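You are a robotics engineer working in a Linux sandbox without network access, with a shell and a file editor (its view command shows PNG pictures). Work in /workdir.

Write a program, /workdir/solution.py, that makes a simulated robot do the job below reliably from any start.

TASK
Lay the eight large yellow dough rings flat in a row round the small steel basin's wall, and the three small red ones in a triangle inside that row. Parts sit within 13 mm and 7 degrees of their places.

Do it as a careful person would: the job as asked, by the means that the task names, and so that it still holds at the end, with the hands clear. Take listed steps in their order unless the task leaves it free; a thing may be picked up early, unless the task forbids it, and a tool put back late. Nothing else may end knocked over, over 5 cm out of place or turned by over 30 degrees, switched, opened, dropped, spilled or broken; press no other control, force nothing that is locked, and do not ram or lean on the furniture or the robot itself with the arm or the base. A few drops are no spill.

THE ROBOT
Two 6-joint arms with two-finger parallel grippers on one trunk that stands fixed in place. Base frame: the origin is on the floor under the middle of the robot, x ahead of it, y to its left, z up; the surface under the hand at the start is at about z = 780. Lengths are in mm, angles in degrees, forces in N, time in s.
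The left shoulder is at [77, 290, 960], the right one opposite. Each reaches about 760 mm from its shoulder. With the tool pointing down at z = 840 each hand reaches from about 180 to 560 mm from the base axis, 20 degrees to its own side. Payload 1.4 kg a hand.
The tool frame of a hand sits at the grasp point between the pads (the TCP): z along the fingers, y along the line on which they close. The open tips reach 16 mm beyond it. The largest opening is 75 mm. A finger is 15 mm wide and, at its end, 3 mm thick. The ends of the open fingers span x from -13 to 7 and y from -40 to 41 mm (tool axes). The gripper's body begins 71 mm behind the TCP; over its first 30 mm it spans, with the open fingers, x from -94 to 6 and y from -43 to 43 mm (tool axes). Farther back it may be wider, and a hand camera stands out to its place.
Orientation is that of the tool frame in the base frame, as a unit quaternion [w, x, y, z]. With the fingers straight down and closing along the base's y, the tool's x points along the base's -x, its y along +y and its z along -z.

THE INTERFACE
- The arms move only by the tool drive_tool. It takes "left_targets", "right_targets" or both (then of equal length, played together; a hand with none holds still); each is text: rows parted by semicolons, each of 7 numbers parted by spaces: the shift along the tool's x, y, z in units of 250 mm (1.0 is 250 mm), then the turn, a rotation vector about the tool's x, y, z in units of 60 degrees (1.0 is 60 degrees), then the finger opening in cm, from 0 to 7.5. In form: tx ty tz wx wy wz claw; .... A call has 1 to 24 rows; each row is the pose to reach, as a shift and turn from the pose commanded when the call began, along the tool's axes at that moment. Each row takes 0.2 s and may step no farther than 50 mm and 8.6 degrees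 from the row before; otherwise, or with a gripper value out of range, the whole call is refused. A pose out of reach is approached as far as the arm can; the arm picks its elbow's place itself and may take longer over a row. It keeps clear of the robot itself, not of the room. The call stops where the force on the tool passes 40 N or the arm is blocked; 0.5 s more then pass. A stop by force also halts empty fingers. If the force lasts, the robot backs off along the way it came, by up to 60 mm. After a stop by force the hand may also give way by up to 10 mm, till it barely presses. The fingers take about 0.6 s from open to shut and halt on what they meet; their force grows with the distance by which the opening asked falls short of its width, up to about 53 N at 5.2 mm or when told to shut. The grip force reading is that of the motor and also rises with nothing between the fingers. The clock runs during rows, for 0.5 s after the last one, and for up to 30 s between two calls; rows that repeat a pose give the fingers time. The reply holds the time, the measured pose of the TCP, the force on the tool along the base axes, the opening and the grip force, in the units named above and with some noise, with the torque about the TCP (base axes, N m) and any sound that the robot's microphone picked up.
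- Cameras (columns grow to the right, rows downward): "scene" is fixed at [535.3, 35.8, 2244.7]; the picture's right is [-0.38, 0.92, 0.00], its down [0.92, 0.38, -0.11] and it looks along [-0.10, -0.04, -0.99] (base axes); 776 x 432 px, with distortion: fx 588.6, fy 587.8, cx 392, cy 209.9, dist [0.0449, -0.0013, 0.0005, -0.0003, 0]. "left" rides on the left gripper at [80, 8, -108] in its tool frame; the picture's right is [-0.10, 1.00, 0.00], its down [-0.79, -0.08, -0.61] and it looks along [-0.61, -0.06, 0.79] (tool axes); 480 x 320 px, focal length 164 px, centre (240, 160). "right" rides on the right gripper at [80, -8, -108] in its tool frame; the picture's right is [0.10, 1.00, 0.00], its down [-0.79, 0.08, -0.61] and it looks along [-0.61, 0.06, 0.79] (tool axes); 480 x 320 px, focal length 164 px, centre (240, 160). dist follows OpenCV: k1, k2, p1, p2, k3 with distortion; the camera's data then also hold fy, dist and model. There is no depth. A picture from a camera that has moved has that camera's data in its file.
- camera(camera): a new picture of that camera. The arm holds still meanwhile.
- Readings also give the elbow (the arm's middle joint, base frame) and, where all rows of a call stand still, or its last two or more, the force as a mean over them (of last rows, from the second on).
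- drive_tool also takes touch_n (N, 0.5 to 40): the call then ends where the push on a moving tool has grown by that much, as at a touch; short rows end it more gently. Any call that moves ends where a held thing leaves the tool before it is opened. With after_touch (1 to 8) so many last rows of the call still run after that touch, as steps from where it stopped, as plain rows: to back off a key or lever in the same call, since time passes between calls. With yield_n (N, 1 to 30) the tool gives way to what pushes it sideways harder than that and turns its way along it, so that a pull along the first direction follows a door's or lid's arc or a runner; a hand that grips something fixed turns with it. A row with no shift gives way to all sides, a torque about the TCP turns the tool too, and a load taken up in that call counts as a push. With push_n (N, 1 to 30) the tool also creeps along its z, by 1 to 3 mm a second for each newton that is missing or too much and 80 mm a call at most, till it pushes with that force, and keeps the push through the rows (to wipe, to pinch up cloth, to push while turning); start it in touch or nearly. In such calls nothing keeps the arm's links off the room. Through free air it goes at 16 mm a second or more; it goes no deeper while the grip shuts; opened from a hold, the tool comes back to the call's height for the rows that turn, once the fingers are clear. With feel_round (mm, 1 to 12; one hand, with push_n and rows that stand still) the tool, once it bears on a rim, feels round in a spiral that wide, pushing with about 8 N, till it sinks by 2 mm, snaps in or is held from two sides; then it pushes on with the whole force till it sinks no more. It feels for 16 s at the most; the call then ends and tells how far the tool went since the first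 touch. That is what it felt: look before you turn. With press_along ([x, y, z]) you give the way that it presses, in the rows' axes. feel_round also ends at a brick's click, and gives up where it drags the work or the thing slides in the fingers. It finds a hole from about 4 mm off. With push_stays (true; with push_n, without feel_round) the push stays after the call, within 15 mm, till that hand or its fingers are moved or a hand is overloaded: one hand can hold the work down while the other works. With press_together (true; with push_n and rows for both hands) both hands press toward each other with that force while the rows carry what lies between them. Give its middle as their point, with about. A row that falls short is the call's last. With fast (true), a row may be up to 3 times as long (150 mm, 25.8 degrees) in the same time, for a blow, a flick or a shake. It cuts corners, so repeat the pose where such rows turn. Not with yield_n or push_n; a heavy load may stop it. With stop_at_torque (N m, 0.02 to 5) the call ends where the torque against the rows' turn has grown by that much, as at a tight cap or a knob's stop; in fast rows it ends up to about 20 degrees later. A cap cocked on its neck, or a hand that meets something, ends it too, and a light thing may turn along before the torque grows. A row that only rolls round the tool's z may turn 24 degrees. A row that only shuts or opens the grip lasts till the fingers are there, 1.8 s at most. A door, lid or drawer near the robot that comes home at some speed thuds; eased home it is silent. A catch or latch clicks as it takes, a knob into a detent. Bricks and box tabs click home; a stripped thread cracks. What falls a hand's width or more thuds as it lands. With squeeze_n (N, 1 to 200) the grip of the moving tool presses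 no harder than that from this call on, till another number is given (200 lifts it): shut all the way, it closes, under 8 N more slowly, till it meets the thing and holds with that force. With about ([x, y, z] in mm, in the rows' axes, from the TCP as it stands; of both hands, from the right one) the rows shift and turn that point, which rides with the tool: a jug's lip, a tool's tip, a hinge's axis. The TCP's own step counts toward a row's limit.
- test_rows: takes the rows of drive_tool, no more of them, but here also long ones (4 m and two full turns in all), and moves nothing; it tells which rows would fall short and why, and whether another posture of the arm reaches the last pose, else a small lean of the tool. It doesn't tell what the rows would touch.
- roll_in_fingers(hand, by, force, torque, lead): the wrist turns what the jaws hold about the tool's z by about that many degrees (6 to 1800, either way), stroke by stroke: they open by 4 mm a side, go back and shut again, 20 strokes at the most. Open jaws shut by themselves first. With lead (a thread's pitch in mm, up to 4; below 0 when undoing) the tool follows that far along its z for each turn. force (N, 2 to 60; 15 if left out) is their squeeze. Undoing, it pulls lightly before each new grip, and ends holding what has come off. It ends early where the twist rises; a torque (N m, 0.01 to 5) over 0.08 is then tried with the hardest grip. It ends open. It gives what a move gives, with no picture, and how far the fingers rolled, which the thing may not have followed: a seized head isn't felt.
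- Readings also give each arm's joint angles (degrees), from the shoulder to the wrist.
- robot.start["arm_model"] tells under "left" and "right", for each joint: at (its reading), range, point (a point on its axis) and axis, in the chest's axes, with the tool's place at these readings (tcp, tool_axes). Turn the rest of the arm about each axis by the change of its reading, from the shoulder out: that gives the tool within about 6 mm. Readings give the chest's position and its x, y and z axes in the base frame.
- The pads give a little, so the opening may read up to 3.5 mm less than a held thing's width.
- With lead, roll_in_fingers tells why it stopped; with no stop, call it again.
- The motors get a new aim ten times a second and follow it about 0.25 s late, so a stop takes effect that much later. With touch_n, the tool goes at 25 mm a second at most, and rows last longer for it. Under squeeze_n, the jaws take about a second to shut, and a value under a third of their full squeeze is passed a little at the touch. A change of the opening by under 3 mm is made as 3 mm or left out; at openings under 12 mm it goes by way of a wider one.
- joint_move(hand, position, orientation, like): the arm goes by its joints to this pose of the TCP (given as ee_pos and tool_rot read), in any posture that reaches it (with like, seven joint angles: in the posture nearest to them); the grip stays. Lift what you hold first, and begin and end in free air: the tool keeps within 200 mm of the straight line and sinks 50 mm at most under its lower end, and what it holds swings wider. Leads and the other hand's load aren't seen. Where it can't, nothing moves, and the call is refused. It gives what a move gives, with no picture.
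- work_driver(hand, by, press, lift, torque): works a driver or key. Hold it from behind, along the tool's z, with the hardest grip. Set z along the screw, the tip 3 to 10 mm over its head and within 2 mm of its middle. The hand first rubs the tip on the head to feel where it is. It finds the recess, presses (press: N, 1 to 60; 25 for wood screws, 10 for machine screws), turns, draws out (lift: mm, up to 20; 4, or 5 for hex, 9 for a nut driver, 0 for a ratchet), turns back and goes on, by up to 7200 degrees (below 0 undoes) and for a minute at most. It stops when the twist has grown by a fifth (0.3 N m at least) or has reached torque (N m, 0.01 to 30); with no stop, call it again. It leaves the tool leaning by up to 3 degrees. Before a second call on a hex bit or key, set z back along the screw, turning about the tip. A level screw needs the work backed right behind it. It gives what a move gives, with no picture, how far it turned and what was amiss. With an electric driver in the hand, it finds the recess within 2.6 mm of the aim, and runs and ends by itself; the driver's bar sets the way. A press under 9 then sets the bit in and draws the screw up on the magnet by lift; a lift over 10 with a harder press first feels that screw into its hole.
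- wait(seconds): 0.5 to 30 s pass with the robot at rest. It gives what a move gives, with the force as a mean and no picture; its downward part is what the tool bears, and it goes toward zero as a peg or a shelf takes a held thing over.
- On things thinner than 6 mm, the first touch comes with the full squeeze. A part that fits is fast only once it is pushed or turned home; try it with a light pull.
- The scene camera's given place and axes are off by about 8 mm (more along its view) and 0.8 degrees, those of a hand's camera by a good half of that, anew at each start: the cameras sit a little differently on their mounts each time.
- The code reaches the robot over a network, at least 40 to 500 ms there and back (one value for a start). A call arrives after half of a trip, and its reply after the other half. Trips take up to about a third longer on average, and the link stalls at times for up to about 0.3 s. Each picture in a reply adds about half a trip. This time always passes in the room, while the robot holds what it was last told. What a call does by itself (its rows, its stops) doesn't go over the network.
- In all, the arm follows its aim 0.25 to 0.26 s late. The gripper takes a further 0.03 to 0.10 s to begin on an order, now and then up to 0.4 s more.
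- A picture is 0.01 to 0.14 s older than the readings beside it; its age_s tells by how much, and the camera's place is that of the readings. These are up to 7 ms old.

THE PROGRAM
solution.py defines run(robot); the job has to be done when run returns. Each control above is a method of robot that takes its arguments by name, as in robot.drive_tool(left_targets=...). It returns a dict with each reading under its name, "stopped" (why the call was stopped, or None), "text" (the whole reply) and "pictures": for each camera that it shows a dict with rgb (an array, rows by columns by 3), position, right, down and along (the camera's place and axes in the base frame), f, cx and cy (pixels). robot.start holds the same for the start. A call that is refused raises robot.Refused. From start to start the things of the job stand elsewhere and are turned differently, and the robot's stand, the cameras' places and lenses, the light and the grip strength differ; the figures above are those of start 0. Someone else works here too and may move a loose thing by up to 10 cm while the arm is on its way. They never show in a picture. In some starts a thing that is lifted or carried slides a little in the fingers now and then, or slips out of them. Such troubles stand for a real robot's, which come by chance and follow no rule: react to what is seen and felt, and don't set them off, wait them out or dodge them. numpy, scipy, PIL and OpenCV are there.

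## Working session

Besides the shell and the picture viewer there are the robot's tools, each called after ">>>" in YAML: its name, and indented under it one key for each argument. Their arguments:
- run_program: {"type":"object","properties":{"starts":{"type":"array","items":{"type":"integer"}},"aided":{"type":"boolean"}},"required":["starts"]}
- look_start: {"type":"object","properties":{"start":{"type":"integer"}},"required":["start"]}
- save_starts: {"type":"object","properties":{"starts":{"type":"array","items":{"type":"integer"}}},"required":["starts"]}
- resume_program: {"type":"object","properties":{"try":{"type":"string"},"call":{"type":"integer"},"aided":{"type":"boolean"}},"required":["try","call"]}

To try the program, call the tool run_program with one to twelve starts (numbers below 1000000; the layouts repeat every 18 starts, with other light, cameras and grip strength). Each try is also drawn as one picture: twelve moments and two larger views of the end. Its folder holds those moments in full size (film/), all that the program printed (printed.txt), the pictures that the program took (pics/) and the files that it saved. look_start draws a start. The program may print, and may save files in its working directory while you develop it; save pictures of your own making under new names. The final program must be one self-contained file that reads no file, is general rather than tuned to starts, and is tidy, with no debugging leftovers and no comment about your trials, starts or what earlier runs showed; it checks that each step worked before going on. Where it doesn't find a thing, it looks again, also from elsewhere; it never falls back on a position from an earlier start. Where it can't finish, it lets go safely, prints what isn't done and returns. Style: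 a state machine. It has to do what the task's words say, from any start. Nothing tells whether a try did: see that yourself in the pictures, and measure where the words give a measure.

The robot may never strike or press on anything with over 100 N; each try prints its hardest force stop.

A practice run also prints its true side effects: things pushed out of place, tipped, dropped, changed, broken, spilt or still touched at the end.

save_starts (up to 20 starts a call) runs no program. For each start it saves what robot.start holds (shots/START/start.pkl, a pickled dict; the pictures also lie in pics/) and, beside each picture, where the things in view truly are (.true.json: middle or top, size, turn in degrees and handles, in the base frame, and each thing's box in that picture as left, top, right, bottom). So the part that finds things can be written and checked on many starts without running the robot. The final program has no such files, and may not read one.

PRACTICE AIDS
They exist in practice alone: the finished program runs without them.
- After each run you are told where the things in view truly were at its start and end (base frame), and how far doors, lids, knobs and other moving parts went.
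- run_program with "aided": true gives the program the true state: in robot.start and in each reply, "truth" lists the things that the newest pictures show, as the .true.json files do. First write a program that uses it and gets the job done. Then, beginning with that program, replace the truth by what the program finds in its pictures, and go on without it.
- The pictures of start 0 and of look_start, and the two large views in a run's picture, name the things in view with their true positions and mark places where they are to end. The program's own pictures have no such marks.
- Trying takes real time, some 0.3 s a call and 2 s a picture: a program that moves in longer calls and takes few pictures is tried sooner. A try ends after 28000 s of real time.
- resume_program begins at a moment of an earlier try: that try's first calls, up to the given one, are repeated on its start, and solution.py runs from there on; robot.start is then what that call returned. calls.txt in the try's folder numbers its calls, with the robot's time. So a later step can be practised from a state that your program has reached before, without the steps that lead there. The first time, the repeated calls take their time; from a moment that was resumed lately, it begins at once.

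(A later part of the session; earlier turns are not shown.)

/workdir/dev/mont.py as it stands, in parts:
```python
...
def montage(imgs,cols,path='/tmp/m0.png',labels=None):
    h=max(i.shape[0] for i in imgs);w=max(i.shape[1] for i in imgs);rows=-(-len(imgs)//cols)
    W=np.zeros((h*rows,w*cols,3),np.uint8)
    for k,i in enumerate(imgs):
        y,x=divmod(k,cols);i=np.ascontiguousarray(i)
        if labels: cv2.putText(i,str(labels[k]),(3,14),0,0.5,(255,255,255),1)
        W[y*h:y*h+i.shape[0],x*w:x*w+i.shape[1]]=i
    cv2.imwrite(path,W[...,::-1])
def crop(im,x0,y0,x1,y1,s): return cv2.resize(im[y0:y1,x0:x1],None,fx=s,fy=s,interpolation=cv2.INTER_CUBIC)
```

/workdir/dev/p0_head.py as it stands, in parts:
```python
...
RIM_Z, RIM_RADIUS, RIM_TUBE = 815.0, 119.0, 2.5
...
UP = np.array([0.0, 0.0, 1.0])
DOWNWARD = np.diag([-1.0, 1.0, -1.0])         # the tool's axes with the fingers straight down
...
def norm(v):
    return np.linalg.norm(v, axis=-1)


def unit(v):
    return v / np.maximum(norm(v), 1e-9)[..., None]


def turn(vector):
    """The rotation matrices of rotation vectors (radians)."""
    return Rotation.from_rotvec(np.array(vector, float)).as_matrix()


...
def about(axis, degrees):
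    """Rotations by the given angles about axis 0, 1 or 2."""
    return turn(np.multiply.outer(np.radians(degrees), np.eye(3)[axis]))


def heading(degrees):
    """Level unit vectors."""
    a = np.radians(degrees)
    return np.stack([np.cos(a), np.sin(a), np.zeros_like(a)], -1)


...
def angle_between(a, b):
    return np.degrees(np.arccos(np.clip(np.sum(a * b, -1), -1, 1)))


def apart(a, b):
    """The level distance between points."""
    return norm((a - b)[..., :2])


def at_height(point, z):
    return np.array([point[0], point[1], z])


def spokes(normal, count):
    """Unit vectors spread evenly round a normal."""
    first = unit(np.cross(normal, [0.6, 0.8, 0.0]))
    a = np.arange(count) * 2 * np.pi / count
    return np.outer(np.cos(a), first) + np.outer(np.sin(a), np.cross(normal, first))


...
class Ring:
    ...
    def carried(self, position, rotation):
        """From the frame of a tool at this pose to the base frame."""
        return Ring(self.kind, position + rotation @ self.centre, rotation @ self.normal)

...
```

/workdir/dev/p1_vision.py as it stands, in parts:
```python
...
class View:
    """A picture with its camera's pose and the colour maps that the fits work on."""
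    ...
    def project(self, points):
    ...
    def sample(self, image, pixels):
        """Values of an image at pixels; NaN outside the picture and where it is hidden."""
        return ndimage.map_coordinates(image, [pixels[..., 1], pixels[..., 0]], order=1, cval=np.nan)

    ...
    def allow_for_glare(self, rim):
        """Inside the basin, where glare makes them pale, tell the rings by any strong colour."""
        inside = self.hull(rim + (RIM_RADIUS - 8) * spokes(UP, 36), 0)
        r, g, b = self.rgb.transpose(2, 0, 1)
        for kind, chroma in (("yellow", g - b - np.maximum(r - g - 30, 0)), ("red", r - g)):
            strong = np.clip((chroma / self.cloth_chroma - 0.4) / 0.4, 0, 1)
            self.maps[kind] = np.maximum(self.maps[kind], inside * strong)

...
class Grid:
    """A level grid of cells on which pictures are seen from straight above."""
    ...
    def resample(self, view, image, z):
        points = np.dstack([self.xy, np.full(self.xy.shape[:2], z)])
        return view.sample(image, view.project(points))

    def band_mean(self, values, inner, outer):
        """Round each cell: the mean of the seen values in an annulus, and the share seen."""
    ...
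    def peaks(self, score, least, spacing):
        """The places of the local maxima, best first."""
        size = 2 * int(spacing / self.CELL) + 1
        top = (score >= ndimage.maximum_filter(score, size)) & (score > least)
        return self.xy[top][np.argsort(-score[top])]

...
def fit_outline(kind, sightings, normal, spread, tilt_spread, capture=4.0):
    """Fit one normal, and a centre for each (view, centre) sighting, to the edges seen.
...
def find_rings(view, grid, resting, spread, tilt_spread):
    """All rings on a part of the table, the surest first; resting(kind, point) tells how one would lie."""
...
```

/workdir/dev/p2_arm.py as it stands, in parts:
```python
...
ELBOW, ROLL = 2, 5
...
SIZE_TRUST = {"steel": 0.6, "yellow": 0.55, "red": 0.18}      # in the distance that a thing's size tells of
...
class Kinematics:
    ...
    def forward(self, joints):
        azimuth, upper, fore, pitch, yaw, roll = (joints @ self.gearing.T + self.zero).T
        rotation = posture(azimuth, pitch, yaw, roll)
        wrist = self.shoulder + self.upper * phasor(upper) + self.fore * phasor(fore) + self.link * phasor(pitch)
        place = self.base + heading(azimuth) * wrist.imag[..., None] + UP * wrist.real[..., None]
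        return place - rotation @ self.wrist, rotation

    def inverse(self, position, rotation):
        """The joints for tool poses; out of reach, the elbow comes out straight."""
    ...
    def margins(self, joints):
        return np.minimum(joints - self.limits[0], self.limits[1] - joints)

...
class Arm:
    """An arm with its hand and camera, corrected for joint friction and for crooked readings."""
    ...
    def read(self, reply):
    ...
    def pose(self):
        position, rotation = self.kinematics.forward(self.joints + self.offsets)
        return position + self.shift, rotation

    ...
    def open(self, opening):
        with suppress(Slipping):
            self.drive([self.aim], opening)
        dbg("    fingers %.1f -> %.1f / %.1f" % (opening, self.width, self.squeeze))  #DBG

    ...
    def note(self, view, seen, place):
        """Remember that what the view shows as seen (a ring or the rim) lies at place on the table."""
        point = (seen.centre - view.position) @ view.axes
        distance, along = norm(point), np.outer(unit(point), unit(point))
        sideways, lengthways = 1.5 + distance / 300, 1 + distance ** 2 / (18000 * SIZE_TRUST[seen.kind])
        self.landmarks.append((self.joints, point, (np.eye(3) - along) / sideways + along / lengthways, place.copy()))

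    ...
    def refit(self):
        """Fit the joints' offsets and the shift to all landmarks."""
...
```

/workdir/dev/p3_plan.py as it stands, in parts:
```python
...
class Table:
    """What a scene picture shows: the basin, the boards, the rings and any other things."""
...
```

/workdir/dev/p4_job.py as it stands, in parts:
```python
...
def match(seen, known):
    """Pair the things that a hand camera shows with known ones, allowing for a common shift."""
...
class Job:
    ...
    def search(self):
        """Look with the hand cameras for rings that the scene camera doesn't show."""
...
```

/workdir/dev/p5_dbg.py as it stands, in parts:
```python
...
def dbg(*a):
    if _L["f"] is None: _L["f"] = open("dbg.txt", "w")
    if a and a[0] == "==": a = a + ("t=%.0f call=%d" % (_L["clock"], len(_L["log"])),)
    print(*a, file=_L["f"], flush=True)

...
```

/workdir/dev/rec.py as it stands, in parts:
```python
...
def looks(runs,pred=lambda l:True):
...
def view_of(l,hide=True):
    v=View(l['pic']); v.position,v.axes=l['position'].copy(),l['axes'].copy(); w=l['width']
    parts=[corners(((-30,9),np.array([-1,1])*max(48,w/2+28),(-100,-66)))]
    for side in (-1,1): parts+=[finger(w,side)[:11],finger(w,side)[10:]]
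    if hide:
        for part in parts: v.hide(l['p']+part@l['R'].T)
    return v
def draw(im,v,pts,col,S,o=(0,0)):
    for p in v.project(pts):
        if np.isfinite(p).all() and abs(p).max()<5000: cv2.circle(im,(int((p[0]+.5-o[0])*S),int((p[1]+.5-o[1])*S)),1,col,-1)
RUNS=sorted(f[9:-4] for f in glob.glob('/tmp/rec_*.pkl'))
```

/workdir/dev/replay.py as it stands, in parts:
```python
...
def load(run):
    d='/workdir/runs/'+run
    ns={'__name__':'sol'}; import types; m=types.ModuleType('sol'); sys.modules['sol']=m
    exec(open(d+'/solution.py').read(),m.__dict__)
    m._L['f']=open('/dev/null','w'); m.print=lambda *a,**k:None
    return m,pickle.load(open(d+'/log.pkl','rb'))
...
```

```bash
cd /workdir/dev && cat t_rim2.py; cat t_held.py; grep -h "scene scale" ../runs/042_start*/dbg.txt
```

```text
from rec import *
S=[]
for l in looks(RUNS,lambda l:l['held'] and 'line_up' in l['state'] and apart(l['place'],l['basin'])<119):
    v=view_of(l); kind,c,nn=l['held']; g=Ring(kind,c,nn).carried(l['p'],l['R'])
    B=[t for t in l['truth'] if 'basin' in t[0]]; H=[t for t in l['truth'] if kind in t[0] and t[1][2]>797.5]
    if not B or not H: continue
    H=min(H,key=lambda t:norm(t[2]-g.centre)); b=at_height(B[0][2],RIM_Z)
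    if apart(b,l['basin'])>3: continue
    v.allow_for_glare(l['basin']); u=v.unsquashed(g.centre,l['R'][:,1],l['width']/(g.width+0.6))
    s=locate_ring(u,g,7.5,(4,4,2),10.0)
    if s is None or s.quality<0.65 or abs(s.in_tool(l['p'],l['R']).centre[1])>3: continue
    ray=unit(s.centre-v.position); al=ray*((s.centre-g.centre)@ray); held=s.centre-al+shrink(al,2)
    v=view_of(l); v.hide(g.centre+(g.width/2+2)*spokes(g.normal,16),4); v.maps={'steel':v.maps['steel']}; del v.rgb,v.yellowness,v.redness
    S.append(dict(run=l['run'],call=l['call'],side=l['side'],v=v,basin=l['basin'],held=held,held0=s.centre,true=H[2]-b,R=l['R'],p=l['p']))
pickle.dump([{**s,'v':s['v'].__dict__} for s in S],open('/tmp/rimset.pkl','wb')); print(len(S))
from rec import *
ims=[];lab=[];n=0
for l in looks(RUNS,lambda l:l['held']):
    v=view_of(l); kind,c,nn=l['held']; g=Ring(kind,c,nn).carried(l['p'],l['R']); n+=1
    if apart(v.position,l['basin'])<260: v.allow_for_glare(l['basin'])
    u=v.unsquashed(g.centre,l['R'][:,1],l['width']/(g.width+0.6))
    s=locate_ring(u,g,7.5,(4,4,2),10.0)
    bad=s is None or abs(s.in_tool(l['p'],l['R']).centre[1])>3.5
    if bad:
        o=np.round(v.project(g.centre)).astype(int)-(45,38); im=crop(l['pic']['rgb'],o[0],o[1],o[0]+90,o[1]+76,2)
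        if s: draw(im,u,outline(u.position,s.centre,s.normal,s.radius,TUBE,20)[0],(0,200,255),2,o)
        ims.append(im); lab.append('%s:%d %s'%(l['run'][9:],l['call'],l['squeeze']))
print(n,len(ims)); montage(ims[:48],8,labels=lab)
  scene scale 1.0093 turn -0.55
  scene scale 1.0068 turn -0.02
  scene scale 0.9842 turn -0.27
  scene scale 0.9957 turn -0.20
  scene scale 1.0039 turn 0.03
  scene scale 1.0081 turn -0.05
  scene scale 0.9989 turn -0.04
  scene scale 0.9941 turn 0.04
  scene scale 0.9949 turn -0.05
  scene scale 1.0001 turn 0.15
  scene scale 0.9986 turn -0.49
  scene scale 0.9945 turn -0.81
```

```bash
cd /workdir/dev && mkdir -p old/od4 && cp p*.py old/od4/ && cat > t_cal1.py <<'E'
"""Extract landmark sets (two passes) from the calibration pictures; saved for quick experiments."""
from rec import *
import types
exec(open('p4_job.py').read())
def find_basin2(view, grid, spread, tilt_spread):
    values = grid.resample(view, view.maps["steel"], RIM_Z)
    edge = RIM_RADIUS + RIM_TUBE
    wall, seen = grid.band_mean(values, edge - 9, edge - 2)
    around, _ = grid.band_mean(values, edge + 2, edge + 9)
    out=[]
    for seed in grid.peaks((wall - around) * (seen > 0.4), 0.25, 20)[:3]:
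        c,n=at_height(seed,RIM_Z),UP
        for cap in (20,8):
            cs,n,q,s=fit_outline("steel",[(view,c)],n,spread,tilt_spread,cap); c=cs[0]
        if q[0]>0.55 and q[0]*s[0]>0.35: out.append(Ring('steel',c,n,q[0]*s[0]))
    return max(out,key=lambda r:r.quality,default=None)
OUT={}
for run in RUNS:
    st,log=pickle.load(open('/workdir/runs/%s/log.pkl'%run,'rb')); st.setdefault('stopped',None)
    L=list(looks([run],lambda l:True))
    for side in ('left','right'):
        C=[l for l in L if l['side']==side and l['state'].startswith('calibrate')]
        last=max(k for k in range(len(C)) if k==0 or any(log[i][1].get('camera')=='scene' for i in range(C[k-1]['call'],C[k]['call']))); C=C[last:]
        k=max(i for i in range(C[0]['call']) if log[i][1].get('camera')=='scene')
        table=Table(View(log[k][2]['pictures']['scene']),C[0]['basin'])
        arm=Arm(types.SimpleNamespace(start=st),side,[]); arm.mount=[l for l in L if l['side']==side][-1]['mount']
        views=[view_of(l) for l in C]; marks=[]
        for ps in range(2):
            marks=[]; arm.landmarks=[]
            for l,v in zip(C,views):
                arm.joints=l['joints']; p,R=arm.pose(); v.position,v.axes=p+R@arm.mount,R@arm.mount_axes
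                d=v.axes@unit(np.array([0,-0.27,1])); point=v.position+d*(800-v.position[2])/d[2]; grid=Grid(point-230,point+230)
                seen=[*find_rings(v,grid,table.resting,(30,30,30),15.0),find_basin2(v,grid,(30,30,30),5.0)]
                pairs=match(list(filter(None,seen)),table.rings+[Ring('steel',table.basin)])
                for a,b in pairs:
                    arm.note(v,a,b.centre)
                    marks.append(dict(joints=l['joints'],kind=a.kind,point=(a.centre-v.position)@v.axes,normal=a.normal@v.axes,quality=a.quality,place=b.centre.copy(),lean=b.tilt,call=l['call']))
                    if a.kind=='steel' and a.quality>0.55:
                        arm.landmarks.append((l['joints'],(a.centre+3000*a.normal-v.position)@v.axes,np.eye(3)/(3000*np.radians(0.7)),b.centre+3000*UP))
                if ps==0: arm.refit()
            arm.refit()
            print(run,side,ps,len(marks),arm.offsets,arm.shift,flush=True)
        OUT[run,side]=dict(marks=marks,mount=arm.mount,start={k:v for k,v in st.items()})
pickle.dump(OUT,open('/tmp/marks.pkl','wb'))
E
export OMP_NUM_THREADS=1; time python t_cal1.py
```

```text
042_start1 left 0 19 [ 1.8 -0.1  0.8  1.   0.8 -0.1] [-9.   5.8  2.4]
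042_start1 left 1 19 [ 1.7 -0.   0.8  0.9  0.8 -0.2] [-9.2  5.5  2.3]
042_start1 right 0 14 [ 1.1 -0.9  0.9 -0.2  2.4  1.3] [-22.4 -12.8  -0. ]
042_start1 right 1 14 [ 1.1 -0.9  0.9 -0.2  2.4  1.4] [-22.5 -12.8  -0.1]
042_start10 left 0 22 [-0.6  0.4  1.3  0.7 -2.7 -5.3] [ 1.3 -7.6  2.9]
042_start10 left 1 22 [-1.1  1.   0.9  0.4 -2.9 -5.9] [-3.5 -8.7  3.5]
042_start10 right 0 13 [ 0.6 -1.   1.7  2.1  0.8 -0.5] [  5.3 -15.5   1. ]
042_start10 right 1 14 [ 0.6 -1.   1.6  2.1  0.8 -0.5] [  5.7 -15.4   1. ]
042_start12 left 0 20 [-1.3  1.7 -1.8  0.3 -2.8  5. ] [  4.1 -11.6   1.2]
042_start12 left 1 22 [-1.7  2.1 -2.   0.2 -2.9  4.8] [  1.9 -13.9   1.7]
042_start12 right 0 16 [ 0.9 -1.4  1.4 -6.   0.8 -2.4] [ -7.7 -13.2   0. ]
042_start12 right 1 13 [ 1.  -1.7  1.3 -5.6  0.7 -2.3] [ -7.8 -14.3  -0.6]
042_start13 left 0 24 [-0.7 -1.4  2.6  3.9 -0.8  0.7] [  0.7 -17.6   1. ]
042_start13 left 1 24 [-0.5 -1.3  2.6  3.7 -0.8  0.8] [  0.5 -17.    1.4]
042_start13 right 0 7 [ 0.2 -0.9  0.9  0.4 -0.2  3. ] [-21.9 -18.6   0.9]
042_start13 right 1 6 [-0.2 -1.4  1.3  0.3 -0.4  2.4] [-22.5 -16.7   0.6]
042_start15 left 0 25 [-0.2  0.2  1.4 -0.2 -0.1 -0.3] [11.7 -4.1  2.8]
042_start15 left 1 26 [-0.1  0.2  1.4 -0.2 -0.1 -0.2] [11.9 -3.9  2.5]
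042_start15 right 0 10 [ 0.5 -0.2  0.1  0.7  0.4  1.9] [  6.7 -10.8   1.3]
042_start15 right 1 11 [ 0.9 -0.5  0.4  0.7  0.8  2.4] [  7.7 -12.2   1.5]
042_start16 left 0 22 [-0.3 -0.4  2.1 -0.3 -1.4 -0.3] [-3.1 -1.2  2.3]
042_start16 left 1 20 [-0.4 -0.6  2.1 -0.1 -1.5 -0.5] [-3.2 -1.2  1.8]
042_start16 right 0 7 [ 1.   0.1 -0.8 -0.4  0.4  5. ] [-19.9 -16.5   0. ]
042_start16 right 1 7 [ 0.9  0.1 -0.8 -0.4  0.3  4.9] [-19.8 -16.6   0. ]
042_start17 left 0 21 [ 0.3  0.1 -0.1  0.1  3.1 -3.4] [-0.4 -8.6  0.7]
042_start17 left 1 21 [-0.1  0.5 -0.2 -0.6  3.1 -3.6] [-4.  -9.1  0.7]
042_start17 right 0 10 [ 0.1 -1.5  0.2 -2.6 -1.2  5.2] [-11.4 -11.6  -1.5]
042_start17 right 1 10 [ 0.4 -1.1 -0.1 -2.7 -1.   5.5] [-12.7 -11.5  -1.3]
042_start2 left 0 21 [-0.5  0.7  0.3 -0.3 -0.7 -2.6] [16.1 -4.9  1.6]
042_start2 left 1 20 [-0.6  0.8  0.2 -0.4 -0.8 -2.7] [15.7 -4.8  1.5]
042_start2 right 0 13 [-0.6  0.5 -0.7 -3.8  0.4  1.3] [-4.5  7.1  0.6]
042_start2 right 1 13 [-0.6 -0.3  0.1 -3.8 -0.1  1.5] [-3.3  2.5  1. ]
042_start3 left 0 21 [-0.9  1.6 -0.3 -4.7  0.1 -3.7] [-34.1  -3.7   6.3]
042_start3 left 1 19 [-0.6  0.5 -0.  -4.1  0.3 -3.3] [-32.   -3.4   3.3]
042_start3 right 0 9 [ 0.  -2.   1.1  0.   1.7  0.4] [-8.6  5.  -0. ]
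042_start3 right 1 8 [-0.5 -1.2  1.  -0.8  1.1  0.2] [-11.1   4.7  -0.5]
042_start4 left 0 20 [-0.4  1.2  0.5 -0.8  1.8  0.3] [ 2.6 10.5  4.3]
042_start4 left 1 19 [-0.4  1.2  0.3 -0.7  1.8  0.3] [ 2.5 10.5  3.7]
042_start4 right 0 12 [ 0.2 -2.   1.5  1.5  0.3  2. ] [15.4  5.4  0.3]
042_start4 right 1 15 [ 0.8 -2.   1.4  1.8  0.8  2.5] [16.8  4.8  0. ]
042_start6 left 0 20 [ 1.3  0.5 -1.   0.1 -1.2 -3.6] [8.5 2.  1.7]
042_start6 left 1 22 [ 0.2  0.  -0.2 -0.8 -2.4 -4.4] [8.  3.5 2.9]
042_start6 right 0 10 [-0.2 -0.4  0.9 -0.7  0.8  0.3] [ 9.3  3.5 -0.7]
042_start6 right 1 12 [-0.1 -0.4  0.9 -0.6  0.9  0.5] [ 9.2  3.  -0.4]
042_start8 left 0 24 [-0.1  0.9  0.  -1.8 -1.5 -0.5] [ 0.6 -9.   0.9]
042_start8 left 1 24 [ 0.1  0.6  0.2 -1.8 -1.3 -0.3] [ 1.7 -8.2  0.5]
042_start8 right 0 10 [ 0.1 -0.5  0.1 -1.1  0.3  1.3] [ -6.8 -10.2   0.9]
042_start8 right 1 10 [-0.1 -0.6  0.3 -1.2 -0.   0.9] [ -6.7 -10.6   0.8]
real	1m8.102s
user	1m6.671s
sys	0m1.333s
```

```bash
cd /workdir/dev && cat > t_cal2.py <<'E'
from rec import *
import types
M=pickle.load(open('/tmp/marks.pkl','rb')); S=pickle.load(open('/tmp/rimset.pkl','rb'))
J={(r,l['call']):l for r in RUNS for l in pickle.load(open('/tmp/rec_%s.pkl'%r,'rb'))['looks']}
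for s in S:
    v=View.__new__(View); v.__dict__=s['v']; s['v']=v; s['hc']=(s['held']-v.position)@v.axes; s['pose0']=v.position.copy(),v.axes.copy()
def calib(key,tilt=0.7,zoom=0.0,side_sig=1.5):
    d=M[key]; arm=Arm(types.SimpleNamespace(start=d['start']),key[1],[]); arm.mount=d['mount']; LM=[]
    for m in d['marks']:
        p=m['point']; dist=norm(p); al=np.outer(unit(p),unit(p))
        LM.append((m['joints'],p,(np.eye(3)-al)/(side_sig+dist/300)+al/(1+dist**2/(18000*SIZE_TRUST[m['kind']])),m['place']))
        if tilt and m['kind']=='steel' and m['quality']>0.55: LM.append((m['joints'],p+3000*m['normal'],np.eye(3)/(3000*np.radians(tilt)),m['place']+3000*UP))
    joints,points,weights,places=map(np.array,zip(*LM)); SP=np.r_[arm.SPREAD,max(zoom,1e-6)]; c0=np.array([450,0,0])
    def misfits(x):
        position,rotation=arm.kinematics.forward(joints+x[:6])
        pl=places+(places-c0)*(x[9],x[9],0)
        error=(np.einsum("ni,nij->nj",pl-position-x[6:9],rotation)-arm.mount)@arm.mount_axes-points
        return np.r_[np.einsum("nij,nj->ni",weights,error).ravel(),x/SP]
    f=least_squares(misfits,np.zeros(10),loss='soft_l1',x_scale=SP); arm.offsets,arm.shift=f.x[:6],f.x[6:9]; arm.zoom=f.x[9]; arm.res=f.fun
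    return arm
def evaluate(tag,arms,ts,sp,verbose=False):
    E=[]
    for s in S:
        v=s['v']
        if arms is None: v.position,v.axes=s['pose0']
        else:
            arm=arms[s['run'],s['side']]; arm.joints=J[s['run'],s['call']]['joints']; p,R=arm.pose(); v.axes=R@arm.mount_axes
            v.position=p+R@arm.mount
            old=s['pose0'][0]+s['pose0'][1]@s['hc']; new=v.position+v.axes@s['hc']; v.position=v.position+at_height(old-new,0)
        held=v.position+v.axes@s['hc']
        c,n,q,seen=fit_outline('steel',[(v,s['basin'])],UP,sp,ts,10.0)
        rel=turn(np.cross(n,UP))@(held-c[0]); f=unit(at_height(v.axes[:,2],0)); F=np.array([f,np.cross(UP,f),UP])
        E.append([*(F@(rel-s['true'])),*np.degrees(F[:2]@n),c[0][2]-RIM_Z,q[0],seen[0]])
    E=np.array(E); ok=E[:,6]>0.45
    print(tag,ts,sp,ok.sum(),'rms',np.sqrt((E[ok,:6]**2).mean(0)),'mean',E[ok,:6].mean(0),'p95',np.percentile(abs(E[ok,:3]),95,axis=0),flush=True)
    if verbose:
        for run in RUNS:
            for side in('left','right'):
                k=ok&np.array([s['run']==run and s['side']==side for s in S])
                if k.sum()>3: print('   ',run[4:],side[0],k.sum(),'mean',E[k].mean(0),'sd',E[k,:3].std(0), '' if arms is None else 'zoom %.3f'%arms[run,side].zoom)
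    return E
if __name__=='__main__':
    evaluate('old',None,0.7,(6,6,3))
    for tilt,zoom in ((0,0),(0.7,0),(0.3,0),(0.7,0.008),(0.3,0.008)):
        arms={k:calib(k,tilt,zoom) for k in M}
        evaluate('tilt %s zoom %s'%(tilt,zoom),arms,0.7,(6,6,3),(tilt,zoom)==(0.3,0.008))
E
export OMP_NUM_THREADS=1; time python t_cal2.py
```

```text
old 0.7 (6, 6, 3) 307 rms [5.  3.4 1.7 0.8 0.7 1.4] mean [ 2.7 -1.2 -0.1  0.4 -0.  -0.3] p95 [10.6  7.2  3. ]
tilt 0 zoom 0 0.7 (6, 6, 3) 308 rms [4.3 2.5 1.6 0.6 0.6 5.3] mean [ 2.1 -0.5  0.4  0.3  0.   4.4] p95 [9.5 5.8 2.9]
tilt 0.7 zoom 0 0.7 (6, 6, 3) 308 rms [3.2 2.3 1.5 0.5 0.5 4.2] mean [ 1.2 -0.3  0.7  0.1  0.1  3.5] p95 [6.1 5.2 2.8]
tilt 0.3 zoom 0 0.7 (6, 6, 3) 308 rms [3.  2.3 1.6 0.5 0.5 4.3] mean [ 0.9 -0.3  0.7  0.   0.1  3.4] p95 [5.7 5.  2.8]
tilt 0.7 zoom 0.008 0.7 (6, 6, 3) 308 rms [3.2 2.3 1.5 0.5 0.5 4.2] mean [ 1.2 -0.3  0.7  0.1  0.1  3.5] p95 [6.1 5.1 2.8]
tilt 0.3 zoom 0.008 0.7 (6, 6, 3) 308 rms [3.  2.3 1.6 0.5 0.5 4.3] mean [ 0.9 -0.3  0.7  0.   0.1  3.4] p95 [5.8 5.  2.8]
    start1 l 11 mean [-0.6  0.1  0.7 -0.1  0.6  2.3  0.8  0.6] sd [0.8 0.8 0.6] zoom -0.004
    start1 r 19 mean [0.6 0.4 0.5 0.2 0.  2.8 0.8 0.5] sd [2.8 1.9 0.8] zoom -0.004
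    start10 r 26 mean [-0.6  0.4  1.4  0.   0.   2.9  0.8  0.5] sd [1.5 1.  0.7] zoom -0.003
    start12 r 12 mean [ 3.  -0.   0.4 -0.3  0.5  5.   0.9  0.4] sd [1.6 0.7 0.9] zoom 0.003
    start13 l 25 mean [-0.9  0.5  1.  -0.2  0.1  4.3  0.8  0.5] sd [1.5 1.9 1.1] zoom 0.008
    start13 r 4 mean [ 0.2  0.2  1.6  0.3 -0.4  7.   0.8  0.6] sd [1.1 0.9 0.5] zoom 0.001
    start15 r 17 mean [-0.6  0.7  1.6  0.3 -0.3  3.4  0.8  0.5] sd [1.3 1.2 1. ] zoom -0.001
    start16 l 6 mean [-0.5 -0.2  0.1  0.1  0.8  2.7  0.8  0.7] sd [1.2 0.5 0.6] zoom -0.002
    start16 r 9 mean [0.4 0.8 1.2 0.1 0.3 2.7 0.7 0.5] sd [0.9 1.  0.7] zoom -0.005
    start17 r 16 mean [-0.1  0.3  2.1 -0.2  0.2  2.4  0.9  0.5] sd [0.9 0.7 1.2] zoom -0.000
    start2 r 45 mean [ 2.8 -0.2 -0.  -0.2  0.3  1.1  0.9  0.4] sd [3.9 1.8 0.9] zoom 0.007
    start3 l 4 mean [-1.2 -0.3  1.7 -0.2  0.6 -0.6  0.8  0.7] sd [0.6 0.2 0.5] zoom 0.012
    start3 r 17 mean [ 0.2 -0.2  1.7 -0.1 -0.4  1.7  0.9  0.4] sd [1.7 1.1 1.6] zoom -0.001
    start4 r 13 mean [-0.8  0.9  1.6 -0.1 -0.   6.9  0.9  0.5] sd [1.2 0.6 1.4] zoom -0.001
    start6 l 15 mean [-1.1 -0.4  2.1  0.1 -0.1  8.   0.9  0.6] sd [0.7 1.2 0.6] zoom 0.014
    start6 r 6 mean [-0.3  0.4  1.1  0.1 -0.1 -1.9  0.9  0.5] sd [0.6 0.3 1.1] zoom -0.005
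    start8 r 53 mean [ 3.7 -2.6 -0.6  0.4 -0.1  5.5  0.7  0.4] sd [2.7 3.8 1.5] zoom 0.001
real	0m15.889s
user	0m15.364s
sys	0m0.488s
```

```bash
cd /workdir/dev && cat > t_cal3.py <<'E'
from t_cal2 import *
arms={k:calib(k,0.4,0) for k in M}
for k,a in arms.items(): a.shift=a.shift-(0,0,3)
E=evaluate('z-3',arms,0.7,(6,6,3))
evaluate('z-3',arms,0.3,(6,6,3));evaluate('z-3',arms,1.5,(6,6,3));evaluate('z-3',arms,0.7,(10,10,6));evaluate('z-3',arms,0.3,(10,10,6))
sl=np.array([angle_between(-s['R'][:,2],UP) for s in S]); gr=np.array([np.degrees(np.arcsin(-unit(s['held']-s['pose0'][0])[2])) for s in S])
for a,b in ((0,12),(12,18),(18,23),(23,28),(28,33),(33,38),(38,50)):
    k=(sl>=a)&(sl<b)&(E[:,6]>0.45)
    if k.any(): print(a,b,k.sum(),'mean',E[k].mean(0),'sd',E[k,:3].std(0),'graze %.0f'%gr[k].mean(), 'reach %.0f'%np.mean([apart(s['p'],np.array([77,290*np.sign(s['side']=='left' or -1),0])) for s,kk in zip(S,k) if kk]))
for s,e,a in zip(S,E,sl):
    if norm(e[:2])>6: print(s['run'][9:],s['call'],'slant %.0f'%a,e)
E
export OMP_NUM_THREADS=1; time python t_cal3.py
```

```text
z-3 0.7 (6, 6, 3) 307 rms [3.1 2.4 1.5 0.5 0.5 2.6] mean [ 1.1 -0.4  0.6  0.   0.1  0.6] p95 [5.9 5.3 2.7]
z-3 0.3 (6, 6, 3) 308 rms [3.7 2.4 1.8 0.2 0.3 2.7] mean [ 1.  -0.1  0.6  0.   0.1  0.5] p95 [8.  4.2 3. ]
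z-3 1.5 (6, 6, 3) 307 rms [3.3 3.2 1.4 0.8 0.7 2.6] mean [ 1.2 -0.8  0.5  0.   0.2  0.6] p95 [7.3 7.1 2.7]
z-3 0.7 (10, 10, 6) 307 rms [3.2 3.1 1.6 0.5 0.5 2.8] mean [ 0.9 -0.4  0.6  0.1  0.1  0.6] p95 [5.9 6.5 2.8]
z-3 0.3 (10, 10, 6) 305 rms [3.6 2.4 1.6 0.2 0.3 2.6] mean [0.8 0.1 0.7 0.  0.1 0.5] p95 [8.6 4.1 2.8]Traceback (most recent call last):
  File "/workdir/dev/t_cal3.py", line 9, in <module>
    if k.any(): print(a,b,k.sum(),'mean',E[k].mean(0),'sd',E[k,:3].std(0),'graze %.0f'%gr[k].mean(), 'reach %.0f'%np.mean([apart(s['p'],np.array([77,290*np.sign(s['side']=='left' or -1),0])) for s,kk in zip(S,k) if kk]))
                                                                                                                                                         ~~~~~~~^^^^^^^^^^^^^^^^^^^^^^^^^
numpy._core._exceptions._UFuncNoLoopError: ufunc 'sign' did not contain a loop with signature matching types <class 'numpy.dtypes.BoolDType'> -> None

real	0m11.604s
user	0m11.356s
sys	0m0.236s
```

```bash
cd /workdir/dev && sed -i "s/290\*np.sign(s\['side'\]=='left' or -1)/290 if s['side']=='left' else -290/; /^evaluate('z-3',arms,0.3/d" t_cal3.py && export OMP_NUM_THREADS=1; time python t_cal3.py
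```

```text
z-3 0.7 (6, 6, 3) 307 rms [3.1 2.4 1.5 0.5 0.5 2.6] mean [ 1.1 -0.4  0.6  0.   0.1  0.6] p95 [5.9 5.3 2.7]
0 12 95 mean [-0.2  0.5  1.3  0.  -0.   0.4  0.8  0.5] sd [1.1 1.2 1.2] graze 52 reach 412
12 18 39 mean [-0.6  0.1  1.   0.1  0.   0.8  0.8  0.5] sd [1.5 1.  1. ] graze 42 reach 445
18 23 36 mean [-0.1  0.   1.2 -0.1  0.1 -0.8  0.8  0.5] sd [1.8 0.9 1.2] graze 41 reach 490
23 28 19 mean [ 0.   0.4  0.6 -0.   0.2 -0.5  0.8  0.6] sd [1.9 1.5 0.7] graze 32 reach 489
28 33 37 mean [ 1.6  0.   0.4 -0.2  0.3  0.4  0.8  0.4] sd [2.4 1.2 0.8] graze 28 reach 541
33 38 39 mean [ 3.2 -1.7 -0.3 -0.   0.4  0.5  0.9  0.4] sd [2.5 3.3 1.2] graze 22 reach 571
38 50 42 mean [ 4.4 -2.7 -1.   0.4  0.1  2.5  0.7  0.4] sd [4.2 3.8 1.4] graze 17 reach 576
12 83 slant 31 [ 6.1  0.1 -2.2 -0.2  0.5  3.   0.9  0.4]
12 142 slant 35 [ 42.7 -27.3  15.6   0.2  -1.    3.1   0.1   0.4]
2 137 slant 35 [28.4 -3.1 21.2  0.   0.   0.   0.   0.4]
2 184 slant 34 [ 6.5 -0.7 -1.1 -0.8  0.1 -1.1  0.9  0.4]
2 211 slant 36 [ 39.9 -11.   36.5   0.    0.    0.    0.    0.4]
2 303 slant 43 [13.4 -0.1 -0.2 -0.7  0.6 -0.4  0.7  0.3]
2 305 slant 43 [21.2  8.7 -3.7  1.   1.   4.2  0.6  0.4]
2 361 slant 20 [ 8.2 -0.4  0.4  0.8  0.6 -9.9  1.   0.4]
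2 394 slant 34 [ 5.6 -3.1 -0.1 -0.2  0.8 -1.7  1.   0.4]
2 481 slant 34 [ 8.5 -0.4 -0.4 -0.7  0.6 -1.4  0.9  0.4]
8 127 slant 39 [ 11.  -12.   -6.5   1.4  -1.2   9.    0.5   0.3]
8 159 slant 40 [ 7.   0.2 -2.2  0.4 -0.3  2.8  0.8  0.4]
8 161 slant 38 [  9.6 -11.5  -4.8   1.4  -0.7   7.7   0.5   0.3]
8 192 slant 39 [ 6.9 -0.3 -1.8  0.4 -0.2  2.1  0.7  0.4]
8 194 slant 38 [  9.8 -11.9  -5.7   1.6  -0.7   7.7   0.5   0.3]
8 227 slant 40 [ 8.   0.8 -2.3  0.1 -0.5  2.3  0.8  0.4]
8 229 slant 39 [ 7.3 -5.6 -1.8  1.  -0.1  3.1  0.7  0.3]
8 231 slant 38 [11.2 -7.5 -2.   0.4 -0.   3.   0.5  0.4]
8 290 slant 39 [ 2.7 -6.3 -0.7  1.1 -0.2  4.1  0.6  0.3]
8 292 slant 38 [ 0.8 -8.1  0.2  0.9  0.3  2.7  0.5  0.3]
8 352 slant 39 [ 3.5 -6.1 -0.6  0.6  0.2  2.7  0.7  0.4]
8 408 slant 39 [ 4.6 -7.4 -1.7  1.4 -0.1  4.7  0.6  0.3]
8 410 slant 38 [ 5.  -4.6 -0.5  0.3 -0.6  2.7  0.4  0.4]
8 473 slant 34 [  5.2 -10.5  -2.    1.5   0.9   4.6   0.6   0.3]
8 475 slant 33 [  6.8 -12.9  -2.    1.3   1.4   4.8   0.6   0.3]
8 506 slant 39 [ 5.5 -4.5 -0.9  0.8  0.   3.1  0.8  0.3]
8 508 slant 39 [ 4.6 -5.9 -0.5  0.5  0.3  2.6  0.8  0.4]
8 535 slant 39 [ 4.5 -4.4 -0.7  0.9  0.   3.4  0.7  0.3]
8 537 slant 38 [ 4.1 -5.5 -0.5  0.5  0.3  2.3  0.9  0.4]
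8 564 slant 39 [ 4.9 -4.1 -1.2  0.9  0.   3.5  0.8  0.3]
8 566 slant 39 [ 5.  -4.  -0.5  0.2  0.1  2.2  0.7  0.4]
8 593 slant 40 [ 1.6 -5.8 -0.6  0.5  0.4  2.4  0.8  0.3]
8 595 slant 39 [ 1.5 -6.7 -0.   0.2  0.4  1.8  0.8  0.4]
8 619 slant 38 [ 31.7 -10.5  37.4   0.2  -0.7   5.    0.    0.5]
8 653 slant 33 [ 5.4  3.9 -0.7 -1.  -0.5  2.   0.9  0.4]
real	0m3.097s
user	0m2.899s
sys	0m0.180s
```

```bash
cd /workdir/dev && cat > t_reach.py <<'E'
from rec import *
import types,json
st=pickle.load(open('/workdir/shots/0/start.pkl','rb')); st.setdefault('stopped',None)
arm=Arm(types.SimpleNamespace(start=st),'right',[]); K=arm.kinematics; print(K.base,K.limits, K.shoulder,K.upper,K.fore,K.link,K.wrist)
for sl in (0,10,15,20,25,30,35,40,45):
    R=about(2,20)@about(1,-sl)@DOWNWARD; out=[]
    for z in (800,858):
        r=np.arange(300,760,2.); P=K.base+r[:,None]*heading(20)+UP*z; m=K.margins(K.inverse(P,np.broadcast_to(R,(len(r),3,3))))[:,ELBOW]
        out+=[r[m>k].max() for k in (9,15,24,35)]
    print(sl,R[:,2],out)
for s in range(18):
    try: T=json.load(open(f'/workdir/shots/{s}/pics/000_scene.true.json'))['things']
    except Exception: continue
    b=np.array([x for x in T if 'basin' in x['name']][0]['centre']); P=b+75*heading(np.arange(0,360,45.))
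    d=np.min([apart(P,np.array([77,y,0])) for y in (290,-290)],0)
    rings=np.array([x['centre'] for x in T if 'dough ring' in x['name']]); dr=np.min([apart(rings,np.array([77,y,0])) for y in (290,-290)],0)
    print(s,b[:2],np.sort(d)[::-1][:5],'rings',dr.min().round(),dr.max().round())
E
python t_reach.py
```

```text
[  60.1 -300.     0. ] [[-148.   -88.    20.8  -88.     2.  -118. ]
 [ 173.   118.   175.    88.   178.   118. ]] (960+19.96246489414199j) 263.99375001191703 252.30898214496548 (-74.02544551721219-0.009960910187764077j) [ -44.     0.  -166.3]
0 [ 0.  0. -1.] [np.float64(480.0), np.float64(476.0), np.float64(466.0), np.float64(450.0), np.float64(468.0), np.float64(462.0), np.float64(452.0), np.float64(436.0)]
10 [ 0.2  0.1 -1. ] [np.float64(522.0), np.float64(518.0), np.float64(508.0), np.float64(492.0), np.float64(508.0), np.float64(504.0), np.float64(494.0), np.float64(478.0)]
15 [ 0.2  0.1 -1. ] [np.float64(544.0), np.float64(538.0), np.float64(530.0), np.float64(514.0), np.float64(530.0), np.float64(526.0), np.float64(516.0), np.float64(500.0)]
20 [ 0.3  0.1 -0.9] [np.float64(564.0), np.float64(560.0), np.float64(550.0), np.float64(534.0), np.float64(552.0), np.float64(548.0), np.float64(538.0), np.float64(522.0)]
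25 [ 0.4  0.1 -0.9] [np.float64(586.0), np.float64(582.0), np.float64(572.0), np.float64(556.0), np.float64(574.0), np.float64(570.0), np.float64(560.0), np.float64(544.0)]
30 [ 0.5  0.2 -0.9] [np.float64(608.0), np.float64(602.0), np.float64(594.0), np.float64(578.0), np.float64(596.0), np.float64(592.0), np.float64(582.0), np.float64(566.0)]
35 [ 0.5  0.2 -0.8] [np.float64(628.0), np.float64(624.0), np.float64(614.0), np.float64(598.0), np.float64(618.0), np.float64(614.0), np.float64(604.0), np.float64(588.0)]
40 [ 0.6  0.2 -0.8] [np.float64(648.0), np.float64(644.0), np.float64(634.0), np.float64(618.0), np.float64(638.0), np.float64(634.0), np.float64(624.0), np.float64(608.0)]
45 [ 0.7  0.2 -0.7] [np.float64(668.0), np.float64(662.0), np.float64(654.0), np.float64(638.0), np.float64(660.0), np.float64(654.0), np.float64(646.0), np.float64(630.0)]
0 [ 547. -106.] [575.2 574.2 539.2 536.6 482.5] rings 266.0 431.0
1 [638. -56.] [677.8 677.7 640.1 623.  583.5] rings 400.0 517.0
2 [ 559. -148.] [574.8 569.5 542.4 528.6 486.6] rings 308.0 512.0
3 [ 439. -159.] [456.2 454.  422.3 416.5 366.3] rings 228.0 435.0
4 [ 390. -143.] [417.1 414.9 383.7 377.9 328. ] rings 165.0 395.0
5 [455. -65.] [512.9 505.8 470.4 464.1 427.7] rings 317.0 469.0
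6 [376. -44.] [450.4 447.7 401.5 395.6 373.4] rings 197.0 353.0
7 [ 466. -108.] [500.6 498.4 466.2 460.5 410. ] rings 210.0 420.0
8 [ 565. -131.] [585.  581.1 551.3 541.2 495.2] rings 315.0 507.0
9 [ 552. -143.] [569.3 564.7 536.3 524.3 480.4] rings 391.0 549.0
10 [ 501. -150.] [518.3 514.6 484.9 475.4 429. ] rings 345.0 518.0
11 [492. -59.] [547.5 541.7 500.7 497.3 460.1] rings 339.0 484.0
12 [ 577. -163.] [588.9 581.6 558.  539.3 502.7] rings 395.0 541.0
13 [398.  -1.] [490.2 443.3 442.2 386.9 385.8] rings 234.0 398.0
14 [449. -52.] [514.  506.4 463.5 457.9 430.4] rings 252.0 416.0
15 [ 497. -150.] [514.4 510.9 481.  471.8 425. ] rings 285.0 460.0
16 [ 460. -150.] [478.9 476.9 444.6 439.2 388.5] rings 264.0 501.0
17 [ 360. -150.] [387.5 384.4 355.4 347.1 300.2] rings 183.0 408.0
```

```bash
cd /workdir/dev && ls ../runs/042_start1/; cat ../runs/042_start1/printed.txt | tail -5; cat > t_held2.py <<'E'
from rec import *
rows=[];ims=[];lab=[]
for l in looks(RUNS,lambda l:l['held']):
    v=view_of(l); kind,c,nn=l['held']; g=Ring(kind,c,nn).carried(l['p'],l['R'])
    r,gr,b=v.rgb.transpose(2,0,1)
    if apart(v.position,l['basin'])<260: v.allow_for_glare(l['basin'])
    px=v.project(g.centre+g.radius*spokes(g.normal,36))
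    val=v.sample(v.maps[kind],px); ok=np.isfinite(val)
    H=[t for t in l['truth'] if kind in t[0]]; d=min([norm(t[2]-g.centre) for t in H]+[99])
    cov=(val[ok]>0.5).mean()
    rows.append((cov,ok.mean(),d,l['squeeze'] or 0))
    if cov<0.62:
        o=np.round(v.project(g.centre)).astype(int)-(45,38); im=crop(l['pic']['rgb'],o[0],o[1],o[0]+90,o[1]+76,2)
        draw(im,v,(g.centre+g.radius*spokes(g.normal,36))[ok],(0,200,255),2,o)
        ims.append(im); lab.append('%s:%d %.2f %.0f'%(l['run'][9:],l['call'],cov,d))
rows=np.array(rows); print(len(rows),np.histogram(rows[:,0],np.arange(0,1.11,.1))[0],np.percentile(rows[:,1],[0,5,50]),np.percentile(rows[:,3],[0,5,25,50,75,100])); print(len(ims)); montage(ims[:40],8,labels=lab)
E
export OMP_NUM_THREADS=1; python t_held2.py
```

```text
calls.txt
dbg.txt
film
film.png
log.pkl
pics
printed.txt
solution.py
    if _L["clock"] > LIMIT: raise KeyError("dev limit")
                            ^^^^^^^^^^^^^^^^^^^^^^^^^^^
KeyError: 'dev limit'

clock 1702 calls 856 real 2606
729 [  3   0   2   4   5  13  21  23  40  44 574] [0.8 0.9 0.9] [0.  0.3 0.7 1.  1.3 2.3]
29
```

View /tmp/m0.png

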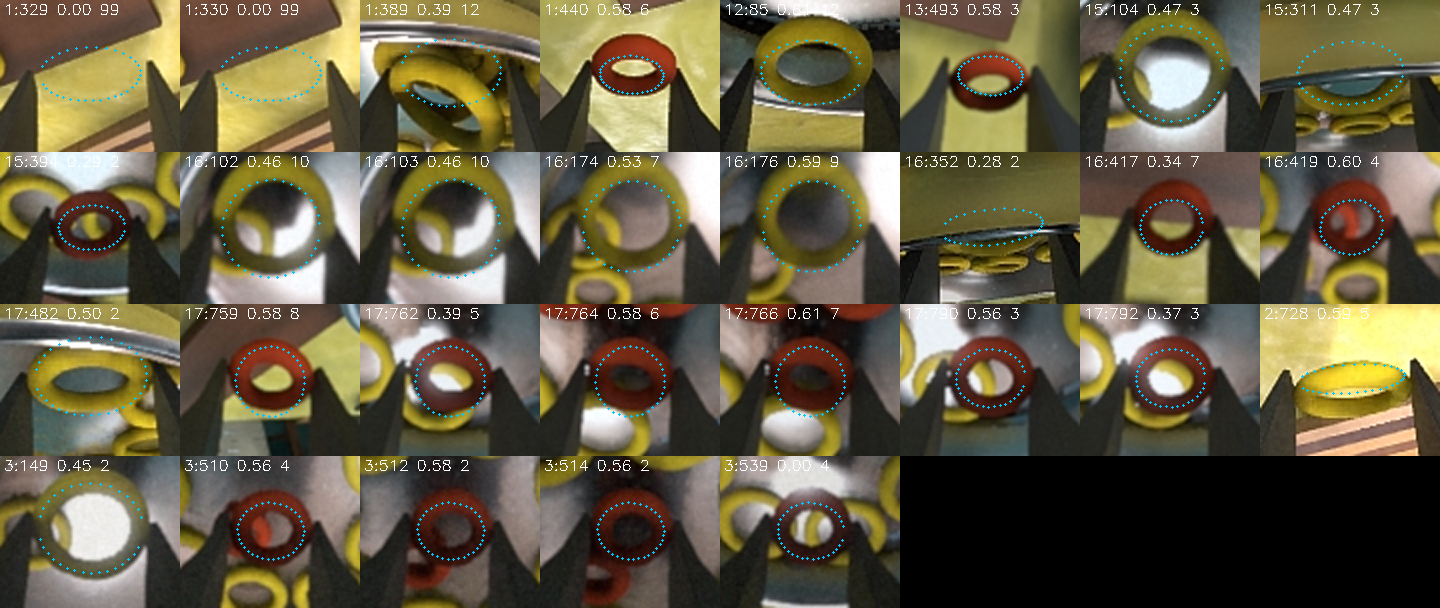

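```bash
cd /workdir && python - <<'E'
import re,glob
for s in (1,2,3,4,6,8,10,12,13,15,16,17):
    L=open(f'runs/042_start{s}/dbg.txt').read().split('\n'); ep=[];cur=None
    for l in L:
        if l.startswith('== APPROACH'): cur=[l];ep.append(cur)
        elif l.startswith('== SURVEY'): cur=None
        elif cur is not None: cur.append(l)
    out=[]
    for e in ep:
        t='\n'.join(e); call=re.search(r'call=(\d+)',e[0]).group(1)
        h=re.findall(r'hover (NONE|d \[.*?\] tilt (\d+)).*?true d \[.*?\] tilt (\d+)',t)
        ok='== CARRY' in t
        lean=h and int(h[0][2])>8
        if not ok or lean: out.append('%s:%s%s%s'%(call,'/'.join(x[1] or 'N' for x in h),'(t%s)'%h[0][2] if h else '', ('+' if ok else ' FAIL')+'L'*len(re.findall(r'low \d+ miss .*NONE',t))))
    print(s,len(ep),' '.join(out)[:700])
E
```

```text
1 45 62:16(t17)+ 409:N/N(t0) FAIL 539:31(t28)+ 580:N/N(t24) FAIL 589:N/N(t24) FAIL 598:N/N(t24) FAIL 607:N/N(t24) FAIL 616:N/N(t24) FAIL 625:N/N(t24) FAIL 634:N/N(t24) FAIL 643:N/N(t24) FAIL 652:N/N(t24) FAIL 661:N/N(t24) FAIL 670:N/N(t24) FAIL 679:N/N(t24) FAIL 688:N/N(t24) FAIL 697:N/N(t24) FAIL 706:21/65/N(t24) FAIL 717:21/65/N(t24) FAIL 728:20/64/N(t24) FAIL 739:22/65/N(t24) FAIL 750:20/65/N(t24) FAIL 761:21/66/N(t24) FAIL 772:22/N(t24) FAIL 781:21/64/N(t24) FAIL 792:21/23(t24) FAILLL 807:62/N(t24) FAIL 816:21/65/N(t24) FAIL 827:21/65/N(t24) FAIL 838:21/66/N(t24) FAIL 849:22/65(t24) FAIL
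2 28 108:2(t0) FAILLL 151:4(t0) FAILLL 342:15/15(t16)+ 586:16(t19)+ 653:21(t29)+ 712:28(t27)+ 853:37(t35)+ 916:4(t0) FAILLL
3 17 112:4(t0) FAIL 162:21(t20)+ 220:19/29/28(t27) FAIL 422:22/29/29(t27)+
4 44 56:6(t0) FAIL 75:4(t0) FAIL 121:29(t28)+ 180:3(t0) FAIL 197:2(t0) FAIL 242:21/N(t19) FAIL 311:42/26/25(t23) FAIL 335:24(t22)+ 363:24(t23) FAIL 382:24(t23) FAIL 401:24(t23) FAIL 420:24(t23) FAIL 439:24(t23) FAIL 458:24(t23) FAIL 477:24(t23) FAIL 525:51/52(t47)+ 568:N/22/18/19(t22) FAILLL 587:28/22/N(t22) FAIL 599:N/N(t22) FAIL 608:N/23/19/N(t22) FAIL 621:N/N(t22) FAIL 630:N/N(t22) FAIL 639:N/N(t22) FAIL 648:N/55/15/19(t22) FAIL 661:60/N(t22) FAIL 670:N/N(t22) FAIL 679:N/N(t22) FAIL 688:N/N(t22) FAIL 697:N/N(t22) FAIL 706:N/N(t22) FAIL 715:N/N(t22) FAIL 724:N/N(t22) FAIL 733:N/N(t22) FAIL 742:N/N(t22) FAIL 751:N/N(t22) FAIL 760:N/33/30/N(t22) FAIL 774:14(t22)+L 805:47/48(t45)+
6 18 81:22(t22) FAIL 102:26(t26)+ 247:22(t22) FAIL 268:24(t20)+ 296:23(t22) FAIL 313:23(t22) FAIL 331:24(t22) FAIL 349:23(t22) FAIL 367:23(t22) FAIL 387:24(t22) FAIL 463:27(t25)+
8 33 772:4(t0) FAILLL 785:4(t0) FAILLL 798:3(t0) FAILLL 811:4(t0) FAILLL 824:5(t0) FAILLL 837:4(t0) FAILLL 850:4(t0) FAILLL 893: FAIL
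10 15 230:1(t0) FAILLL 336:26(t24)+ 364:20(t18)+
12 78 214:N(t0) FAIL 221:N(t0) FAIL 228:N(t0) FAIL 235:N(t0) FAIL 242:N(t0) FAIL 249:N(t0) FAIL 256:N(t0) FAIL 263:N(t0) FAIL 270:N(t0) FAIL 277:N(t0) FAIL 284:N(t0) FAIL 291:N(t0) FAIL 298:N(t0) FAIL 305:N(t0) FAIL 312:N(t0) FAIL 319:N(t0) FAIL 326:N(t0) FAIL 333:N(t0) FAIL 340:N(t0) FAIL 347:N(t0) FAIL 354:N(t0) FAIL 361:N(t0) FAIL 368:N(t0) FAIL 375:N(t0) FAIL 382:N(t0) FAIL 389:N(t0) FAIL 396:N(t0) FAIL 403:N(t0) FAIL 410:N(t0) FAIL 417:N(t0) FAIL 424:N(t0) FAIL 431:N(t0) FAIL 438:N(t0) FAIL 445:N(t0) FAIL 452:N(t0) FAIL 459:N(t0) FAIL 466:N(t0) FAIL 473:N(t0) FAIL 480:N(t0) FAIL 487:N(t0) FAIL 494:N(t0) FAIL 501:N(t0) FAIL 508:N(t0) FAIL 515:N(t0) FAIL 522:N(t0) FAIL 529:N(t0) FAIL 536:N(t0) 
13 15 447:35/34(t32)+ 477:38/38(t37)+
15 12 176:18(t18)+ 376:38(t35)+
16 13 83:26/26(t26)+ 148:23/23/22(t25)+ 187:20(t19)+ 331:29(t28)+ 401:28(t31)+ 431:30/31/29(t28)+
17 33 137:26(t25) FAIL 186:21(t21)+ 217:26(t25) FAIL 268:1(t0) FAILLL 282:2(t0) FAILLL 296:2(t0) FAILLL 378:8(t0) FAIL 496:4(t0) FAILLL 509:4(t0) FAILLL 522:5(t0) FAILLL 535:7(t0) FAILL 581:N(t0) FAIL 615:35/37(t30) FAIL 633:44/47(t30) FAIL 651:53/55(t30) FAIL 671:64/67(t30) FAIL 691:69/73/78/N(t30) FAIL 705:47/49(t30) FAIL 723:57/61(t30) FAIL 743:68/68(t30)+
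```

```bash
cd /workdir/dev && cat > t_low.py <<'E'
from rec import *
want={'2':(108,151,916),'8':(772,),'10':(230,),'17':(268,496),'4':(568,)}
ims=[];lab=[]
for s,cs in want.items():
    for l in looks(['042_start'+s],lambda l:l['state'].split('/')[1] in('straddle','approach') and any(0<l['call']-c<13 for c in cs)):
        v=view_of(l); tip=l['p']+l['R']@(0,0,30); H=min([t for t in l['truth'] if 'ring' in t[0]],key=lambda t:apart(t[2],tip))
        o=np.round(v.project(H[2])).astype(int)-(55,42); im=crop(l['pic']['rgb'],o[0],o[1],o[0]+110,o[1]+84,2)
        if apart(v.position,l['basin'])<260: v.allow_for_glare(l['basin'])
        m=v.maps['yellow' if 'yellow' in H[0] else 'red']; m=np.dstack([np.uint8(np.nan_to_num(m,nan=.3)*255)]*3); 
        ims+=[im,crop(m,o[0],o[1],o[0]+110,o[1]+84,2)]; lab+=['%s:%d'%(s,l['call']),'']
montage(ims[:48],6,labels=lab)
E
export OMP_NUM_THREADS=1; python t_low.py
```

```text
Traceback (most recent call last):
  File "/workdir/dev/t_low.py", line 7, in <module>
    o=np.round(v.project(H[2])).astype(int)-(55,42); im=crop(l['pic']['rgb'],o[0],o[1],o[0]+110,o[1]+84,2)
                                                        ~~~~^^^^^^^^^^^^^^^^^^^^^^^^^^^^^^^^^^^^^^^^^^^^^^
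  File "/workdir/dev/mont.py", line 10, in crop
    def crop(im,x0,y0,x1,y1,s): return cv2.resize(im[y0:y1,x0:x1],None,fx=s,fy=s,interpolation=cv2.INTER_CUBIC)
                                       ~~~~~~~~~~^^^^^^^^^^^^^^^^^^^^^^^^^^^^^^^^^^^^^^^^^^^^^^^^^^^^^^^^^^^^^^
cv2.error: OpenCV(4.12.0) /io/opencv/modules/imgproc/src/resize.cpp:4208: error: (-215:Assertion failed) !ssize.empty() in function 'resize'
```

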